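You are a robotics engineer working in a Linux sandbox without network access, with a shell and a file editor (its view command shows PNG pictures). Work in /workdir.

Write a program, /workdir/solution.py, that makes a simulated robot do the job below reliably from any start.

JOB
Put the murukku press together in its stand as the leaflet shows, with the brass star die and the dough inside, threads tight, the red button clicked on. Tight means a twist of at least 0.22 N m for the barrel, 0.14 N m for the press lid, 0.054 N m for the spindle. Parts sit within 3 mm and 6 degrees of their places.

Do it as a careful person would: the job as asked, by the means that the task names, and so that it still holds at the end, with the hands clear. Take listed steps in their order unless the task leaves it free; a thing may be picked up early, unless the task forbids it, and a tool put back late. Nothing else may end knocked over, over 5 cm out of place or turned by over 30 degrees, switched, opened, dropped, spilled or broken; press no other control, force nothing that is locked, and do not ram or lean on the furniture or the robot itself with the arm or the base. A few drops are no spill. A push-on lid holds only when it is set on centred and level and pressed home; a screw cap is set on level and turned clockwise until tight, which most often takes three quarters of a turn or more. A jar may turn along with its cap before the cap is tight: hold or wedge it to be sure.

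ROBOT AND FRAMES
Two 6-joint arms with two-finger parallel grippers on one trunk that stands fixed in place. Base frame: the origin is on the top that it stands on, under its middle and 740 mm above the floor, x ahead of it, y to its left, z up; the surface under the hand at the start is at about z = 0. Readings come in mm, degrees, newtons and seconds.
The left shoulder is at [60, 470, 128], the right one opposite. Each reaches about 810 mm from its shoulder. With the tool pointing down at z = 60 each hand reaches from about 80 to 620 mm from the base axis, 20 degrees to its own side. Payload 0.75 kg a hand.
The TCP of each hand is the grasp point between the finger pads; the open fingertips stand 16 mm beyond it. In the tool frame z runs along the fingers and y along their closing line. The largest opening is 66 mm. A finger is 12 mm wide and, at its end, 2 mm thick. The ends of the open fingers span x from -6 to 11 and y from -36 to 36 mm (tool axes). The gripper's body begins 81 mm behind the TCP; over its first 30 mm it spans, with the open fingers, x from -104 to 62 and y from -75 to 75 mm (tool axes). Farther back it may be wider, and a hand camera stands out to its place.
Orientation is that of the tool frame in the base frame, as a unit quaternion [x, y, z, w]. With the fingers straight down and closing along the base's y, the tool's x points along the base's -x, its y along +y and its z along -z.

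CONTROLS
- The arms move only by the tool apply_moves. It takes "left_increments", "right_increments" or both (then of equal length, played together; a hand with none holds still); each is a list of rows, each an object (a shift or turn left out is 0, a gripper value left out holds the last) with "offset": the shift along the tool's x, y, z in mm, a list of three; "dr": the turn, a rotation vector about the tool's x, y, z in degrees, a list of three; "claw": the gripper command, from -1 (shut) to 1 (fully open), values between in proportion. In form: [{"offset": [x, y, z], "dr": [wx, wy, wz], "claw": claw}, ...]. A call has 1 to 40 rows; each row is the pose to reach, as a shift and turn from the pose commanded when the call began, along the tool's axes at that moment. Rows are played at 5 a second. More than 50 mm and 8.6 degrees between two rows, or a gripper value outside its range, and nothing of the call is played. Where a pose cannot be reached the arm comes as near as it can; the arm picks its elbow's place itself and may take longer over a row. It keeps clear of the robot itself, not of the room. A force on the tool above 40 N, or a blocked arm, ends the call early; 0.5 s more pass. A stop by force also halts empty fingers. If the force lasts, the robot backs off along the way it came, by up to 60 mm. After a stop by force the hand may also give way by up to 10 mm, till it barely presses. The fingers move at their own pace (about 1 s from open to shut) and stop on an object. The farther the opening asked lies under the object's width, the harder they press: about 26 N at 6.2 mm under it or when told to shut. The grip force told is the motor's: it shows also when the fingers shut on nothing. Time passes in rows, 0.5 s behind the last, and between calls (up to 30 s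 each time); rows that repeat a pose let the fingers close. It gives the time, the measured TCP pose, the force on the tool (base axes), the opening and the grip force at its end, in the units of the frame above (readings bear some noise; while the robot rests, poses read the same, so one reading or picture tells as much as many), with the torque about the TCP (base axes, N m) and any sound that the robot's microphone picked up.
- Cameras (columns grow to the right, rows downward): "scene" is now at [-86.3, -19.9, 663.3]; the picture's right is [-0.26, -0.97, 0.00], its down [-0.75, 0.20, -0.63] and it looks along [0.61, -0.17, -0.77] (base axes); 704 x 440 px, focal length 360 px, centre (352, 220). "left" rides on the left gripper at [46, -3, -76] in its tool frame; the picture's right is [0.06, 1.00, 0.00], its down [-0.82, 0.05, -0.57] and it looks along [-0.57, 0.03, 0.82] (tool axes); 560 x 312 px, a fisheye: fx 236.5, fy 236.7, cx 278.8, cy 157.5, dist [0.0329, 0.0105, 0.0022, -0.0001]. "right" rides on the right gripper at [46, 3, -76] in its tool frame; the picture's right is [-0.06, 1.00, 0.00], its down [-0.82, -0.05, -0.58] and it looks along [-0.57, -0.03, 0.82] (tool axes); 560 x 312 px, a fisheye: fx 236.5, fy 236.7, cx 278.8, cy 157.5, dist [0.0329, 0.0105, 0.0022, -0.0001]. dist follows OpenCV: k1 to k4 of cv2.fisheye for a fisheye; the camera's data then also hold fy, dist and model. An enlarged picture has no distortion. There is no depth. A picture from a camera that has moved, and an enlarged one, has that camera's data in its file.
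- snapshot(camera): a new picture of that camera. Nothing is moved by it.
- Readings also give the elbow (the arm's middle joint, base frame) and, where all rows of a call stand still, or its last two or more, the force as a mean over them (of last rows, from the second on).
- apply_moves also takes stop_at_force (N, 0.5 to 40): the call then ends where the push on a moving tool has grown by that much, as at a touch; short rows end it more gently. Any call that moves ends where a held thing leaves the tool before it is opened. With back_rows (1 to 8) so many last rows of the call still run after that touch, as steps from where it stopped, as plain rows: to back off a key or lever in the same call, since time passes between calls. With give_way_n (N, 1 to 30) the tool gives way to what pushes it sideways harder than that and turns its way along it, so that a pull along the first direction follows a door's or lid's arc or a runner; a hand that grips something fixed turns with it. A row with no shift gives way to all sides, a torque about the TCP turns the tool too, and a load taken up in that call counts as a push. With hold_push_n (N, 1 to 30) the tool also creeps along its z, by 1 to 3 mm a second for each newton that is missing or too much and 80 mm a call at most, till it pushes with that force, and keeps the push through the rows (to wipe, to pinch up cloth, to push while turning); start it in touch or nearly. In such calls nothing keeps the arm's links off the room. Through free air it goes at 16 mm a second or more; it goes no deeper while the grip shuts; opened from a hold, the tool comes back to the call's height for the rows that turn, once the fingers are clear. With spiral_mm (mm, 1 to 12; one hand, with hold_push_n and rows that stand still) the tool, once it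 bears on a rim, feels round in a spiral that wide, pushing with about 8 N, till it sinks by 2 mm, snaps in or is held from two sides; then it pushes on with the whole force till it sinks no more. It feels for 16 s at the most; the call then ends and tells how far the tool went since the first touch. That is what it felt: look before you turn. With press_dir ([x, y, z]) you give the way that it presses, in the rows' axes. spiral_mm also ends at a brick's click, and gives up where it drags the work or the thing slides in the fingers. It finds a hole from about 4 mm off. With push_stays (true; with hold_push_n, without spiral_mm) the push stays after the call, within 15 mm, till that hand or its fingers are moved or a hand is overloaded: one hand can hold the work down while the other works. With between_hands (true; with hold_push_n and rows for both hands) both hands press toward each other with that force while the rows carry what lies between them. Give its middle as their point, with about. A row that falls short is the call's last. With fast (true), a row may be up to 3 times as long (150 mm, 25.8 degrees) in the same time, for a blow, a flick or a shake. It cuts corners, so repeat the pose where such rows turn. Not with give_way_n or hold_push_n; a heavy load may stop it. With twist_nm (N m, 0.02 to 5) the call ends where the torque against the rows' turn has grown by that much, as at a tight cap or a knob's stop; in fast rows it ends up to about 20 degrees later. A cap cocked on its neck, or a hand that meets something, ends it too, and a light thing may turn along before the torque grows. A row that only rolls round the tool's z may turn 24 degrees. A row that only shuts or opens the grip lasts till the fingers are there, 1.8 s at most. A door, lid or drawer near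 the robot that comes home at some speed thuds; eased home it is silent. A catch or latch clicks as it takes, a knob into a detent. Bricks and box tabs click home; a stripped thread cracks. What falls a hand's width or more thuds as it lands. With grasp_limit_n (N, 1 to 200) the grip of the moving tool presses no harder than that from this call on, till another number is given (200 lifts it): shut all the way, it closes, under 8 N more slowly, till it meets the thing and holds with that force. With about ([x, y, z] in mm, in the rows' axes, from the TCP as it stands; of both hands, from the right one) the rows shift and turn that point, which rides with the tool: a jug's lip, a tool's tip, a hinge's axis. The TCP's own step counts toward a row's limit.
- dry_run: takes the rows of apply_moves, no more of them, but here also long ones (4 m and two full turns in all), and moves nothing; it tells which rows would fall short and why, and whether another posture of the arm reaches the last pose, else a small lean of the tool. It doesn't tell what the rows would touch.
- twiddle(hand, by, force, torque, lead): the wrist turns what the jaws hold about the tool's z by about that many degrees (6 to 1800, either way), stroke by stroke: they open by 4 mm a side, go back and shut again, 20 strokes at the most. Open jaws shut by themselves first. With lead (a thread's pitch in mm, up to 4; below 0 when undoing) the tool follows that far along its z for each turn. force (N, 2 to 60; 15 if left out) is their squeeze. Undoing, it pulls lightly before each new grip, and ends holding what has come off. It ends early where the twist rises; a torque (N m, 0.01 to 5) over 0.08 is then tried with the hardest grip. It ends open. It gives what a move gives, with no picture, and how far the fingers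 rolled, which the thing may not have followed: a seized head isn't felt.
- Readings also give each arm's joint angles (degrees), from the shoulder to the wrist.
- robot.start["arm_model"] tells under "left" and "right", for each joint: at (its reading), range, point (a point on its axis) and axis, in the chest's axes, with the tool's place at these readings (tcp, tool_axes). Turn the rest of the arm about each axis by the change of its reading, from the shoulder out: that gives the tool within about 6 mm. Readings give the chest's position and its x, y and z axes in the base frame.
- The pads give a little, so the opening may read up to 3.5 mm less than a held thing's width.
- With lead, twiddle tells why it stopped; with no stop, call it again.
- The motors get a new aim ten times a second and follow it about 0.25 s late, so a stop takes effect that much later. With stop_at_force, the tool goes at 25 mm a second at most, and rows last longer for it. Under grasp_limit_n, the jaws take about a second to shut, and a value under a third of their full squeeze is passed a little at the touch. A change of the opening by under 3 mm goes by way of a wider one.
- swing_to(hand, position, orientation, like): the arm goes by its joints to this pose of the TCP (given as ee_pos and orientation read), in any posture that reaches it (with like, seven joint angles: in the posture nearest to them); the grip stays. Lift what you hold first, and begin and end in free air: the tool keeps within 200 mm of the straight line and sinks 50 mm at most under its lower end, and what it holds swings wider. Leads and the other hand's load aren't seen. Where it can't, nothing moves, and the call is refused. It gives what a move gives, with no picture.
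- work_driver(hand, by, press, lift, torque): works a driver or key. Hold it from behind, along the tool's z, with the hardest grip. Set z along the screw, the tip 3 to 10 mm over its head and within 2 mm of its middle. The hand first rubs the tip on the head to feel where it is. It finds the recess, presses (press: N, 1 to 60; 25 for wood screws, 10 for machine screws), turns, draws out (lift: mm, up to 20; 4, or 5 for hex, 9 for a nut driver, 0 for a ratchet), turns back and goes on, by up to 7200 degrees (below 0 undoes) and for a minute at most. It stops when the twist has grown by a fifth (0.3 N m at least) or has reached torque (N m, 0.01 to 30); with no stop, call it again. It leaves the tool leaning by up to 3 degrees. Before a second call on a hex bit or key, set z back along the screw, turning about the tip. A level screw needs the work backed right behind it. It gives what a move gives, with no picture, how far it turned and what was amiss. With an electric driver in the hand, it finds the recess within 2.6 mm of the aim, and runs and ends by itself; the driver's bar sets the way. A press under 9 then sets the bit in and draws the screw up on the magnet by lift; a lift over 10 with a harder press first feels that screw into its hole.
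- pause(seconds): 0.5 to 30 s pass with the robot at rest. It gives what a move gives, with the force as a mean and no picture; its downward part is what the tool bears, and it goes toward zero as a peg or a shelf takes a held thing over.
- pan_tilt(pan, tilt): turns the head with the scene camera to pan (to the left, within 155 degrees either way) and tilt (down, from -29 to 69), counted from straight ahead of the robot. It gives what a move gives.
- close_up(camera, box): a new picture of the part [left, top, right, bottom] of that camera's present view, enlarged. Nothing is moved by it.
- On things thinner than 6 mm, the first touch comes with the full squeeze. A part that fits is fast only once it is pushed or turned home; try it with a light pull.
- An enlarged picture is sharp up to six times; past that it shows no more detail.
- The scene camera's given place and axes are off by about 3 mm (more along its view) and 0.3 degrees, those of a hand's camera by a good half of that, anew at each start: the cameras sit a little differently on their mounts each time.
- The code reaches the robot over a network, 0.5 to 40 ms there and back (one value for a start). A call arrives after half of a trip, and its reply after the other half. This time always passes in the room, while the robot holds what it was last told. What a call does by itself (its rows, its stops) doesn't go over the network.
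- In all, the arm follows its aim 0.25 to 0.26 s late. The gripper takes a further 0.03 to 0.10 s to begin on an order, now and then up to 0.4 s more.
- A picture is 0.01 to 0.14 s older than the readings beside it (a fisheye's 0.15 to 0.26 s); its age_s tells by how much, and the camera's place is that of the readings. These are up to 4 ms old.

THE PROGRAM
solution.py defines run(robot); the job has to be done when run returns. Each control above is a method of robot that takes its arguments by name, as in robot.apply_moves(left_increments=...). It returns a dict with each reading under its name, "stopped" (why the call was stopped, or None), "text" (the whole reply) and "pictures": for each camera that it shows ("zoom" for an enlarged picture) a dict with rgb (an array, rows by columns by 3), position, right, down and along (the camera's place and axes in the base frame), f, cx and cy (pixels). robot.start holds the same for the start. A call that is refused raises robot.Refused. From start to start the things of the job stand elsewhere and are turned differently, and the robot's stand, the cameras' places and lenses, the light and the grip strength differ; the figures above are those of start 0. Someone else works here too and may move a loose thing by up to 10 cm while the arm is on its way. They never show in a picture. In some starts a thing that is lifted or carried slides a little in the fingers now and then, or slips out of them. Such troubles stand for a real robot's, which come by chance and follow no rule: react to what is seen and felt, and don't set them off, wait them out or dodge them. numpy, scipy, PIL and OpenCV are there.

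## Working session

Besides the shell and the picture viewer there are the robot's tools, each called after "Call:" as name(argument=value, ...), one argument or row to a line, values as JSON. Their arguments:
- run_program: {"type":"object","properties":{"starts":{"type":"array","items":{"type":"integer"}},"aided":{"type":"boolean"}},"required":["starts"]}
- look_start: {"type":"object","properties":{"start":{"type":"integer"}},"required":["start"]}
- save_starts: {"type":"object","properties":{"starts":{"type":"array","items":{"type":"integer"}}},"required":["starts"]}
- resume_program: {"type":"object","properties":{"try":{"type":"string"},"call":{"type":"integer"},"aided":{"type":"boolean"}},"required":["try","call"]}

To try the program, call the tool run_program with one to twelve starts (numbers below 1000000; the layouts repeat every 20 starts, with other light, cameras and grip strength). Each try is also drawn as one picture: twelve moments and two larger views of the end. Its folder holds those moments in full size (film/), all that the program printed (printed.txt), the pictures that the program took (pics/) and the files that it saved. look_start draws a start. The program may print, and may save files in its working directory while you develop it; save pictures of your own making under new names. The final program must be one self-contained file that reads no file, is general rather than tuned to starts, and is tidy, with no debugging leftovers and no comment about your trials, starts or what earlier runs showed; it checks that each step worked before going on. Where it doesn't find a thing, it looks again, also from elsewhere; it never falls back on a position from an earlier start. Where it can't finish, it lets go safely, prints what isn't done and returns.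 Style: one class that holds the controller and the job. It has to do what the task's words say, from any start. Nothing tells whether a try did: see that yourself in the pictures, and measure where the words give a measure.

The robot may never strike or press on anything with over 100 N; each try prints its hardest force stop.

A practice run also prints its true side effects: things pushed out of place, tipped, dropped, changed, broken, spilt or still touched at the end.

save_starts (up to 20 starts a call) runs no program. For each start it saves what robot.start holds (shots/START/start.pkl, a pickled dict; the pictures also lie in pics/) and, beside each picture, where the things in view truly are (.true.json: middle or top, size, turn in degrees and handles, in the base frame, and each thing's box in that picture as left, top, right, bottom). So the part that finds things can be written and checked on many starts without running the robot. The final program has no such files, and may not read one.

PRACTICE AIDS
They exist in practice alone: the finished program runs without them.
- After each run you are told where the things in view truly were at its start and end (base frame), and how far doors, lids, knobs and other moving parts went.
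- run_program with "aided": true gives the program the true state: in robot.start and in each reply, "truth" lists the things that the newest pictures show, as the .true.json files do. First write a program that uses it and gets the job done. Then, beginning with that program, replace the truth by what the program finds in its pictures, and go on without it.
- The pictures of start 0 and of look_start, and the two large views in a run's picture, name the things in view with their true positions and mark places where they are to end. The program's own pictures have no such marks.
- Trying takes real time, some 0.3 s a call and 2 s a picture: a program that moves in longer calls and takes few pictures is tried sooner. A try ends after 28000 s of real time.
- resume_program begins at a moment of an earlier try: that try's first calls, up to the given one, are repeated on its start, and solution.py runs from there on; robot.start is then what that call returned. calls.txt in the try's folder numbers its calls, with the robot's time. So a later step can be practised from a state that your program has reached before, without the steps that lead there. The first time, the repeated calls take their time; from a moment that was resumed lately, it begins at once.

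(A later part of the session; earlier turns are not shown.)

```bash
cd /workdir && wc -l press.py && sed -n 1,520p press.py
```

```text
1594 press.py
"""Assemble the murukku press: model-based vision, closed-loop placing, checked steps.

Lengths are in mm, poses are 4 x 4 matrices in the base frame. A part's own frame has its
origin in the middle of its foot and z along its axis.
"""
import itertools
from functools import lru_cache
from types import SimpleNamespace

import cv2
import numpy as np
from scipy.linalg import block_diag
from scipy.spatial import ConvexHull
from scipy.spatial.transform import Rotation

# ---------------------------------------------------------------- poses

UP = np.array([0.0, 0.0, 1.0])


def shift(x=0.0, y=0.0, z=0.0):
    pose = np.eye(4)
    pose[:3, 3] = x, y, z
    return pose


def turn(axis, degrees):
    c, s = np.cos(np.radians(degrees)), np.sin(np.radians(degrees))
    i, j = (axis + 1) % 3, (axis + 2) % 3
    pose = np.eye(4)
    pose[i, i], pose[i, j], pose[j, i], pose[j, j] = c, -s, s, c
    return pose


def inv(pose):
    out = np.eye(4)
    out[:3, :3] = pose[:3, :3].T
    out[:3, 3] = -pose[:3, :3].T @ pose[:3, 3]
    return out


def carry(pose, points):
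    return points @ pose[:3, :3].T + pose[:3, 3]


def to_vector(pose):
    return np.r_[pose[:3, 3], cv2.Rodrigues(np.ascontiguousarray(pose[:3, :3]))[0].ravel()]


def from_vector(vector):
    pose = shift(*vector[:3])
    pose[:3, :3] = cv2.Rodrigues(np.array(vector[3:], float))[0]
    return pose


def between(a, b, share):
    return a @ from_vector(to_vector(inv(a) @ b) * share)


def apart(a, b):
    """Distance (mm) and angle (degrees) between two poses."""
    step = to_vector(inv(a) @ b)
    return np.linalg.norm(step[:3]), np.degrees(np.linalg.norm(step[3:]))


def yaw_of(pose):
    return np.degrees(np.arctan2(pose[1, 0] - pose[0, 1], pose[0, 0] + pose[1, 1]))


def tilt_of(pose):
    return np.degrees(np.arccos(np.clip(pose[2, 2], -1, 1)))


def wrap(degrees, period=360.0):
    return (degrees + period / 2) % period - period / 2


def pointing(heading, pitch):
    """Fingers down, leaning forward by pitch along heading, with the camera trailing."""
    return turn(2, heading) @ turn(1, 180 - pitch)


# ---------------------------------------------------------------- the arms

SIDE = {"left": -1, "right": 1}
JOINT_LOW = np.array([-170, -100, 24, -150, 14, -168.0])
JOINT_HIGH = np.array([170, 66, 172, 150, 122, 168.0])
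STICTION = np.array([0.26, 0.7, 0.35, 0.13, 0.12, 0.25])   # degrees of aim that friction swallows
LASTING = np.array([0.9, 0.9, 1.0, 2.5, 2.5, 3.0, 6, 6, 6])          # how far the joints (degrees) and the
PASSING = np.array([0.15, 0.15, 0.2, 0.4, 0.4, 0.4, 0.8, 0.8, 0.8])  # shoulder (mm) lie off their readings
GIVE = np.array([0.6, 0.4, 0.3, 0.5, 0.5, 3.0])            # degrees that a joint yields to 1 N m
LEVER = np.array([9.0, 9.0, 7.0, 3.0, 3.5, 0.6])           # mm at the fingers for a degree


def shoulder(hand):
    return np.array([60.0, -470.0 * SIDE[hand], 128.0])


def link_frames(hand, joints):
    """The frames of the six joints and, last, of the tool."""
    side, frames = SIDE[hand], [shift(*shoulder(hand))]
    links = (((0, 0, 0), 2, side), ((0, 0, 0), 1, 1), ((59.55, 0, 300), 1, 1),
             ((0, 0, 200), 2, side), ((0, 0, 100), 1, 1), ((0, 0, 199.75), 2, side))
    for (offset, axis, sense), angle in zip(links, joints):
        frames.append(frames[-1] @ shift(*offset) @ turn(axis, sense * angle))
    return frames[1:]


def tool_pose(hand, joints):
    return link_frames(hand, joints)[-1]


def joints_for(hand, pose):
    """Elbow-up joint angles for a tool pose; beyond reach the elbow comes out straight."""
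    side, upper, fore = SIDE[hand], np.hypot(59.55, 300), 300.0
    crook = np.arctan2(59.55, 300)
    x, y, z = pose[:3, 3] - 199.75 * pose[:3, 2] - shoulder(hand)
    bend = np.arccos(np.clip((x * x + y * y + z * z - upper ** 2 - fore ** 2) / (2 * upper * fore), -1, 1))
    lift = np.arctan2(np.hypot(x, y), z) - np.arctan2(fore * np.sin(bend), upper + fore * np.cos(bend)) - crook
    waist = np.arctan2(y, x)
    wrist = (turn(2, np.degrees(waist)) @ turn(1, np.degrees(lift + bend + crook)))[:3, :3].T @ pose[:3, :3]
    return np.degrees([side * waist, lift, bend + crook, side * np.arctan2(wrist[1, 2], wrist[0, 2]),
                       np.arccos(np.clip(wrist[2, 2], -1, 1)), side * np.arctan2(wrist[2, 1], -wrist[2, 0])])


# ---------------------------------------------------------------- shapes

def cone(radius, z0, z1, top=None, x=0.0, hole=False):
    top = radius if top is None else top
    rim = np.exp(2j * np.pi * np.arange(20) / 20)
    corners = [(x + r * c.real, r * c.imag, z) for r, z in ((radius, z0), (top, z1)) for c in rim]
    return SimpleNamespace(planes=None, rims=((radius, z0), (top, z1)), x=x, hole=hole, corners=np.array(corners))


def hull(corners, hole=False):
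    corners = np.array(corners, float)
    solid = ConvexHull(corners)
    creases = [corners[np.delete(face, k)] for i, face in enumerate(solid.simplices)
               for k, j in enumerate(solid.neighbors[i])
               if j > i and solid.equations[i, :3] @ solid.equations[j, :3] < 0.97]
    return SimpleNamespace(planes=np.unique(solid.equations.round(4), axis=0), creases=creases,
                           hole=hole, corners=corners)


def hexagon(flats, z0, z1, top=None, hole=False):
    rim = np.exp(1j * np.radians(30 + 60 * np.arange(6))) / np.sqrt(3)
    return hull([(c.real, c.imag, z) for width, z in ((flats, z0), (top or flats, z1)) for c in width * rim], hole)


def box(xs, ys, zs):
    return hull([(x, y, z) for x in xs for y in ys for z in zs])


@lru_cache(maxsize=128)
def fingers(opening):
    corners = ((-1.5, 0, 16.7), (8.4, 0, 16.7), (-1.5, 1.7, 16.7), (8.4, 1.7, 16.7), (-24, 6.3, -45), (21, 6.3, -45),
               (-18, 30, -45), (22, 32, -42), (26, 6, -62), (26, 34, -62), (-24, 6, -81), (-24, 34, -81),
               (20, 6, -81), (20, 34, -81))
    return [hull([(x, side * (y + opening / 2), z) for x, y, z in corners]) for side in (1, -1)]


def finger_outline(opening):
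    """The straight edges of the fingers that their own camera sees against the background."""
    lines = (((8.0, 0, 16.85), (-1.0, 0, 16.85)), ((-2.5, 0.24, 14.4), (-24.04, 6.28, -45)),
             ((8.8, 2.45, 15.0), (14.9, 16.8, -16.3)))
    creases = [(np.array(line) + [0, opening / 2, 0]) * [1, side, 1] for line in lines for side in (1, -1)]
    return [SimpleNamespace(planes=np.array([[0, 0, 0, 1e3]]), creases=creases, hole=False,
                            corners=np.vstack(creases))]


PALM = [box((-22, 20), (-75, 75), (-115, -81)), box((36, 62), (-12, 12), (-96, -72)),
        box((-106, -20), (-25, 25), (-145, -83)), box((-28, 28), (-30, 30), (-225, -111))]
FOREARM = box((-32, 32), (-36, 36), (-200, 125))
DIE = [cone(23.5, 0, 3)]
SHAPES = {
    "board": [box((-200, 330), (-440, 440), (-12, 0))],
    "leaflet": [hull([(x, y, z) for y in (-210, 210) for x, z in ((-96, 0), (96, 0), (96, 265), (85, 265))])],
    "mat": [cone(40, 0, 2)],
    "pedestal": [cone(12, 0, 12)],
    "holder": [cone(12.5, 0, 25), cone(6.5, 0, 25, hole=True)],
    "stand": [cone(70, 0, 15), cone(70, 15, 18, 67), cone(39, 18, 26), cone(39, 26, 28, 37),
              hexagon(55, 18, 28, hole=True)],
    "sev die": DIE,
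    "ribbon die": DIE,
    "cup": [hexagon(54, 0, 22.8), hexagon(54, 22.8, 24, 51.6), cone(24.4, 22.8, 24, 25.6, hole=True),
            cone(24.4, 13, 22.8, hole=True), cone(18.4, 0, 13, hole=True)],
    "star die": DIE,
    "barrel": [cone(24, 0.5, 94.3), cone(24, 94.3, 95, 23.3), cone(22, 0, 95, hole=True)],
    "dough": [cone(19, 2.5, 57.5)],
    "piston": [cone(20.5, 0.5, 10), cone(20.5, 10, 11, 19.5), cone(8, 11, 30.7), cone(8, 30.7, 32, 6.7)],
    "lid": [cone(28.4, 0.5, 14, 28.1), cone(11, 14, 28), cone(5.5, 26.3, 28, 7, hole=True), cone(5.5, 9, 26.3, hole=True)],
    "spindle": [cone(5, 0, 60.5), cone(11.1, 60.5, 71), cone(11.1, 71, 72, 10), hexagon(9, 72, 82.4),
                hexagon(9, 82.4, 84, 7), cone(3, 84, 93), cone(3, 93, 94, 2)],
    "crank": [cone(11, 0.1, 11.9), box((10, 70), (-6, 6), (4, 8)), cone(5, 9, 19.5, 9.9, x=64),
              cone(9.9, 19.5, 32, 11.5, x=64), cone(11.5, 32, 40.5, 10.6, x=64), cone(10.6, 40.5, 47, 7, x=64),
              hexagon(9.9, 0, 11.9, hole=True)],
    "button": [cone(9, 0, 12.8), cone(9, 12.8, 16, 6)],
}


def inside(shape, points, grow=0.0):
    filled = np.zeros(points.shape[:-1], bool)
    for solid in shape:
        margin = -grow if solid.hole else grow
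        if solid.planes is not None:
            hit = (points @ solid.planes[:, :3].T + solid.planes[:, 3]).max(-1) < margin
        else:
            (r0, z0), (r1, z1) = solid.rims
            z = points[..., 2]
            radius = r0 + (r1 - r0) * np.clip((z - z0) / (z1 - z0), 0, 1)
            ends = abs(margin) if solid.hole else max(margin, 0.0)
            hit = (z > z0 - ends) & (z < z1 + ends) & (np.hypot(points[..., 0] - solid.x, points[..., 1]) < radius + margin)
        filled = filled & ~hit if solid.hole else filled | hit
    return filled


def corners_of(shape):
    return np.vstack([solid.corners for solid in shape if not solid.hole])


def edge_points(shape, eye, step):
    """Points, with their directions, on the creases of a shape and on its limbs as seen from eye."""
    points, directions, done = [np.zeros((0, 3))], [np.zeros((0, 3))], set()

    def add_line(a, b):
        length = np.linalg.norm(b - a)
        count = int(length / step)
        points.append(a + np.outer((np.arange(count) + 0.5) / max(count, 1), b - a))
        directions.append(np.tile((b - a) / length, (count, 1)))

    for solid in shape:
        if solid.planes is not None:
            for a, b in solid.creases:
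                add_line(a, b)
            continue
        for radius, z in solid.rims:
            if (radius, z, solid.x) not in done:
                done.add((radius, z, solid.x))
                count = max(12, int(2 * np.pi * radius / step))
                rim = np.exp(2j * np.pi * np.arange(count) / count)
                points.append(np.c_[solid.x + radius * rim.real, radius * rim.imag, np.full(count, z)])
                directions.append(np.c_[-rim.imag, rim.real, np.zeros(count)])
        (r0, z0), (r1, z1) = solid.rims
        toward = complex(eye[0] - solid.x, eye[1])
        cosine = (r0 + (r1 - r0) * (eye[2] - z0) / (z1 - z0)) / (abs(toward) + 1e-9)
        if not solid.hole and abs(cosine) < 1:
            for c in np.exp(1j * (np.angle(toward) + np.array([1, -1]) * np.arccos(cosine))):
                add_line(*[np.array([solid.x + r * c.real, r * c.imag, z]) for r, z in solid.rims])
    return np.vstack(points), np.vstack(directions)


def hidden(points, eye, shape, pose, grow):
    """Which points a shape hides from the eye."""
    local = carry(inv(pose), points)
    sight = carry(inv(pose), eye) - local
    length = np.linalg.norm(sight, axis=1)
    sight = sight / length[:, None] + 1e-12
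    corners, pad = corners_of(shape), max(grow, 0.0)
    a, b = (corners.min(0) - pad - local) / sight, (corners.max(0) + pad - local) / sight
    enter, leave = np.maximum(np.minimum(a, b).max(1), 0.5), np.minimum(np.maximum(a, b).min(1), length)
    crossing = np.flatnonzero(leave > enter)
    out = np.zeros(len(points), bool)
    if len(crossing):
        along = enter[crossing, None] + np.outer((leave - enter)[crossing], np.linspace(0, 1, 32) ** 1.4)
        out[crossing] = inside(shape, local[crossing, None] + along[..., None] * sight[crossing, None], grow).any(1)
    return out


def skin(shape, step):
    """Points all over the outside of a shape, for clearance checks."""
    solids = [solid for solid in shape if not solid.hole]
    return np.vstack([edge_points(solids, np.array(eye), step)[0] for eye in ((1e4, 0, 0), (0, 1e4, 0))])


WRAPS = {name: hull(corners_of(shape)) for name, shape in SHAPES.items()}
SKINS = {name: skin(shape, 30.0 if name in ("board", "leaflet") else 7.0) for name, shape in SHAPES.items()}
SKINS["leaflet"] = np.array([(x, y, 265 * (x + 96) / 181) for x in range(-96, 90, 15) for y in range(-210, 211, 21)])
COLOURS = {"stand": "black", "barrel": "brass", "lid": "brass", "cup": "brass", "piston": "brass", "star die": "brass",
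           "dough": "pale", "spindle": "steel", "crank": "wood", "button": "red"}


def painted(name):
    """The solids of a part that bear its colour."""
    return SHAPES[name][2:6] if name == "crank" else SHAPES[name]


def core(shape):
    """Points scattered through the inside of a shape."""
    corners = corners_of(shape)
    points = np.random.default_rng(0).uniform(corners.min(0), corners.max(0), (2000, 3))
    return points[inside(shape, points)][:80]


CORES = {name: core(painted(name)) for name in COLOURS}


# ---------------------------------------------------------------- pictures

def camera_pose(picture):
    u, _, v = np.linalg.svd(np.c_[picture["right"], picture["down"], picture["along"]])
    pose = shift(*picture["position"])
    pose[:3, :3] = u @ v
    return pose


def project(picture, camera, points):
    camera = camera.astype(points.dtype)
    local = (points - camera[:3, 3]) @ camera[:3, :3]
    if picture.get("dist") is None:
        plane = local[..., :2] / np.maximum(local[..., 2:], 1e-3)
    else:
        off_axis = np.maximum(np.hypot(local[..., 0], local[..., 1]), 1e-9)
        angle = np.arctan2(off_axis, local[..., 2])
        bent = angle * np.polyval(np.array([*picture["dist"][::-1], 1], points.dtype), angle ** 2)
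        plane = local[..., :2] * (bent / off_axis)[..., None]
    return plane * [picture["f"], picture.get("fy") or picture["f"]] + [picture["cx"] - 0.5, picture["cy"] - 0.5]


def sight_lines(picture, camera, pixels):
    plane = (np.asarray(pixels, float) - [picture["cx"] - 0.5, picture["cy"] - 0.5]) / picture["f"]
    bent = np.maximum(np.linalg.norm(plane, axis=-1, keepdims=True), 1e-9)
    if picture.get("dist") is None:
        angle = np.arctan(bent)
    else:
        angle = bent
        for _ in range(8):
            angle = bent / np.polyval([*picture["dist"][::-1], 1.0], angle ** 2)
    return np.concatenate([plane * np.sin(angle) / bent, np.cos(angle)], -1) @ camera[:3, :3].T


def at_height(picture, camera, pixels, z):
    lines = sight_lines(picture, camera, pixels)
    return camera[:3, 3] + lines * (z - camera[2, 3]) / np.minimum(lines[..., 2:], -1e-3)


def in_view(picture, pixels):
    height, width = picture["rgb"].shape[:2]
    seen = (pixels > 3).all(-1) & (pixels[..., 0] < width - 4) & (pixels[..., 1] < height - 4)
    if picture.get("dist") is not None:
        seen &= np.linalg.norm(pixels - [picture["cx"], picture["cy"]], axis=-1) < 1.12 * picture["f"]
    return seen


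def visible_edges(picture, camera, shape, pose, screens=(), spacing=4.0):
    """The edge points of a shape that a picture should show; screens are (shape, pose, margin)."""
    eye = camera[:3, 3]
    step = np.clip(spacing * np.linalg.norm(eye - pose[:3, 3]) / picture["f"], 0.6, 10.0)
    points, directions = edge_points(shape, carry(inv(pose), eye), step)
    points, directions = carry(pose, points), directions @ pose[:3, :3].T
    keep = in_view(picture, project(picture, camera, points))
    for screen in [(shape, pose, -0.15), *screens]:
        points, directions = points[keep], directions[keep]
        keep = ~hidden(points, eye, *screen) if len(points) else np.zeros(0, bool)
    return points[keep], directions[keep]


def smooth(picture):
    if "smooth" not in picture:
        picture["smooth"] = cv2.GaussianBlur(16 * np.sqrt(picture["rgb"].astype(np.float32) + 8), (0, 0), 0.7)
    return picture["smooth"]


def edge_normals(picture, camera, points, directions):
    pixels = project(picture, camera, points)
    along = project(picture, camera, points + 0.1 * directions) - pixels
    along /= np.linalg.norm(along, axis=1, keepdims=True) + 1e-12
    return pixels, np.c_[-along[:, 1], along[:, 0]]


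def nearest_edges(picture, pixels, normals, reach):
    """Offset along each normal to the likeliest edge within reach pixels, and that edge's strength."""
    steps = np.arange(-np.ceil(reach) - 2, np.ceil(reach) + 3)
    profile = 0
    for side in (-1.5, 0.0, 1.5):
        grid = ((pixels + side * normals[:, ::-1] * [1, -1])[:, None] + steps[:, None] * normals[:, None]).astype(np.float32)
        profile = profile + cv2.remap(smooth(picture), grid, None, cv2.INTER_LINEAR, borderMode=cv2.BORDER_REPLICATE) / 3
    slope = np.linalg.norm(profile[:, 2:] - profile[:, :-2], axis=2) / 2
    before, here, after, steps = slope[:, :-2], slope[:, 1:-1], slope[:, 2:], steps[2:-2]
    merit = np.sqrt(np.minimum(here, 40)) * np.exp(-0.5 * (steps / (0.7 * reach)) ** 2)
    merit *= (here > before) & (here >= after) & (here > 2.0)
    best = np.arange(len(pixels)), merit.argmax(1)
    offset = steps[best[1]] + 0.5 * (before - after)[best] / np.minimum((before - 2 * here + after)[best], -1e-6)
    found = merit[best] > 0
    return offset * found, here[best] * found


def edge_support(picture, pixels, normals, spread):
    """How well the picture bears out edges of these normals, give or take spread pixels (0 to 1 each)."""
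    shrink = max(1.0, spread / 3)
    key = "support", round(spread)
    if key not in picture:
        small = cv2.resize(smooth(picture), None, fx=1 / shrink, fy=1 / shrink, interpolation=cv2.INTER_AREA)
        dx, dy = cv2.Sobel(small, -1, 1, 0, scale=1 / 8), cv2.Sobel(small, -1, 0, 1, scale=1 / 8)
        xx, xy, yy = (dx * dx).sum(2), (dx * dy).sum(2), (dy * dy).sum(2)
        power = [np.sqrt(np.abs(xx * c.real ** 2 + 2 * xy * c.real * c.imag + yy * c.imag ** 2))
                 for c in np.exp(1j * np.pi * np.arange(8) / 8).tolist()]
        maps = []
        for k in range(8):
            clear = np.maximum(power[k] - 1.2 * power[k - 4], 0)
            clear = clear / (clear + 5)
            maps.append(cv2.GaussianBlur(cv2.dilate(clear, np.ones((3, 3), np.uint8)) if spread > 2 else clear, (0, 0), 0.8))
        picture[key] = np.array(maps), shrink
    maps, shrink = picture[key]
    sector = np.round(np.arctan2(normals[..., 1], normals[..., 0]) * 8 / np.pi).astype(int) % 8
    at = ((pixels + 0.5) / shrink).astype(int)
    return maps[sector, np.clip(at[..., 1], 0, maps.shape[1] - 1), np.clip(at[..., 0], 0, maps.shape[2] - 1)]


def leeway(mm, degrees):
    """Root of a pose's covariance, from standard deviations along and about its axes."""
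    return np.diag(np.r_[np.broadcast_to(mm, 3), np.radians(np.broadcast_to(degrees, 3))] + 1e-6)


def unknown(pose, mm=0.0, degrees=0.0):
    """A pose to be fitted, with how far it may be off along and about its own axes."""
    return SimpleNamespace(pose=pose.copy(), prior=pose.copy(), spread=leeway(mm, degrees), doubt=None)


def surprise(link):
    """How far a fitted pose lies from its prior, in standard deviations."""
    return np.linalg.solve(link.spread, to_vector(inv(link.prior) @ link.pose))


def product(chain):
    pose = np.eye(4)
    for link in chain:
        pose = pose @ getattr(link, "pose", link)
    return pose


def fit_edges(pictures, eye, bodies, screens, reaches):
    """Fit the unknown links in the chains of the eye and the bodies to the edges in the pictures.

    bodies maps names to (shape, chain), screens lists (shape, chain, margin) that only hide things,
    reaches gives the search width in mm for each round. Returns for each body the share of its
    edge points that were met and their number.
    """
    chains = [eye] + [chain for _, chain in bodies.values()]
    links = list({id(link): link for chain in chains for link in chain if hasattr(link, "pose")}.values())
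    column = {id(link): 6 * k for k, link in enumerate(links)}
    spread = block_diag(*[link.spread for link in links])
    samples, tally = {}, {}
    for round_, reach in enumerate(reaches):
        normal_matrix = np.eye(len(spread))
        pull = -np.concatenate([surprise(link) for link in links])
        camera = product(eye)
        poses = {name: product(chain) for name, (_, chain) in bodies.items()}
        tally = {name: np.zeros(2) for name in bodies}
        for k, picture in enumerate(pictures):
            for name, (shape, chain) in bodies.items():
                pose = poses[name]
                if round_ % 4 == 0:
                    others = [(bodies[other][0], poses[other], -0.15) for other in bodies if other != name]
                    others += [(solid, product(place), margin) for solid, place, margin in screens]
                    points, directions = visible_edges(picture, camera, shape, pose, others)
                    samples[k, name] = carry(inv(pose), points), directions @ pose[:3, :3]
                if len(samples[k, name][0]) < 5:
                    continue
                points, directions = carry(pose, samples[k, name][0]), samples[k, name][1] @ pose[:3, :3].T
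                scale = picture["f"] / np.linalg.norm(points - camera[:3, 3], axis=1).mean()
                width = np.clip(reach * scale, 2.0, 30.0)
                pixels, normals = edge_normals(picture, camera, points, directions)
                offset, strength = nearest_edges(picture, pixels, normals, width)
                moved = project(picture, camera, points[:, None] + 0.01 * np.eye(3)) - pixels[:, None]
                gain = (moved * normals[:, None]).sum(2) / 0.01
                jacobian = np.zeros((len(points), len(spread)))
                for links_here, sense in ((chain, 1), (eye, -1)):
                    for depth, link in enumerate(links_here):
                        if id(link) in column:
                            frame = product(links_here[:depth + 1])
                            twist = np.c_[gain @ frame[:3, :3], np.cross(points - frame[:3, 3], gain) @ frame[:3, :3]]
                            jacobian[:, column[id(link)]:column[id(link)] + 6] += sense * twist
                jacobian = jacobian @ spread
                weight = strength / (strength + 6) / (1 + (offset / (0.4 * width)) ** 2)
                weight /= (0.3 ** 2 + (0.1 * scale) ** 2) * (1 + len(points) / 40)
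                normal_matrix += (jacobian.T * weight) @ jacobian
                pull += (jacobian.T * weight) @ offset
                tally[name] += ((strength > 0) & (np.abs(offset) < max(1.2, 0.6 * scale))).sum(), len(points)
        doubt = np.linalg.inv(normal_matrix)
        step = spread @ doubt @ pull
        for link in links:
            own = slice(column[id(link)], column[id(link)] + 6)
            link.pose, link.doubt = link.pose @ from_vector(step[own]), doubt[own, own]
    return {name: (met / max(count, 1), int(count)) for name, (met, count) in tally.items()}


def best_move(picture, camera, edges, frame, spread, tries=1500):
    """The rigid move of the edges that fits the picture best, and how well (0 to 1).

    edges lists (points, directions) for each thing. The move is drawn in the given frame,
    with the given leeway, and narrowed down round the best draws.
    """
    weight = np.concatenate([np.full(len(points), 1 / (len(points) + 30)) for points, _ in edges])
    if len(weight) < 8:
        return np.eye(4), 0.0
    some = np.linspace(0, len(weight) - 1, min(len(weight), 260)).astype(int)
    points, directions = (np.vstack(column)[some] for column in zip(*edges))
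    weight = weight[some] / weight[some].sum()
    pixels, normals = edge_normals(picture, camera, points, directions)
    local, eye = carry(inv(frame), points), inv(frame) @ camera
    random = np.random.default_rng(0)

    def seen(draws):
        moves = draws @ spread.T
        turned = local @ Rotation.from_rotvec(moves[:, 3:]).as_matrix().transpose(0, 2, 1)
        return project(picture, eye, (turned + moves[:, None, :3]).astype(np.float32))

    free = np.diag(spread) > 1e-5
    draws = random.normal(size=(tries, 6)) * free
    scatter = np.median(np.linalg.norm(seen(draws[:40]) - pixels, axis=2))
    for width in (0.4, 0.2, 0.1, 0.05):
        merit = edge_support(picture, seen(draws), normals, max(2.0, 0.9 * width * scatter)) @ weight
        order = np.argsort(0.003 * (draws ** 2).sum(1) - merit)
        best = draws[order[0]], merit[order[0]]
        draws = np.repeat(draws[order[:int(width * 100)]], int(tries / width / 170), axis=0)
        draws += 0.8 * width * random.normal(size=draws.shape) * free * random.random((len(draws), 1))
    return frame @ from_vector(spread @ best[0]) @ inv(frame), best[1]


def ramp(values, low, high):
```

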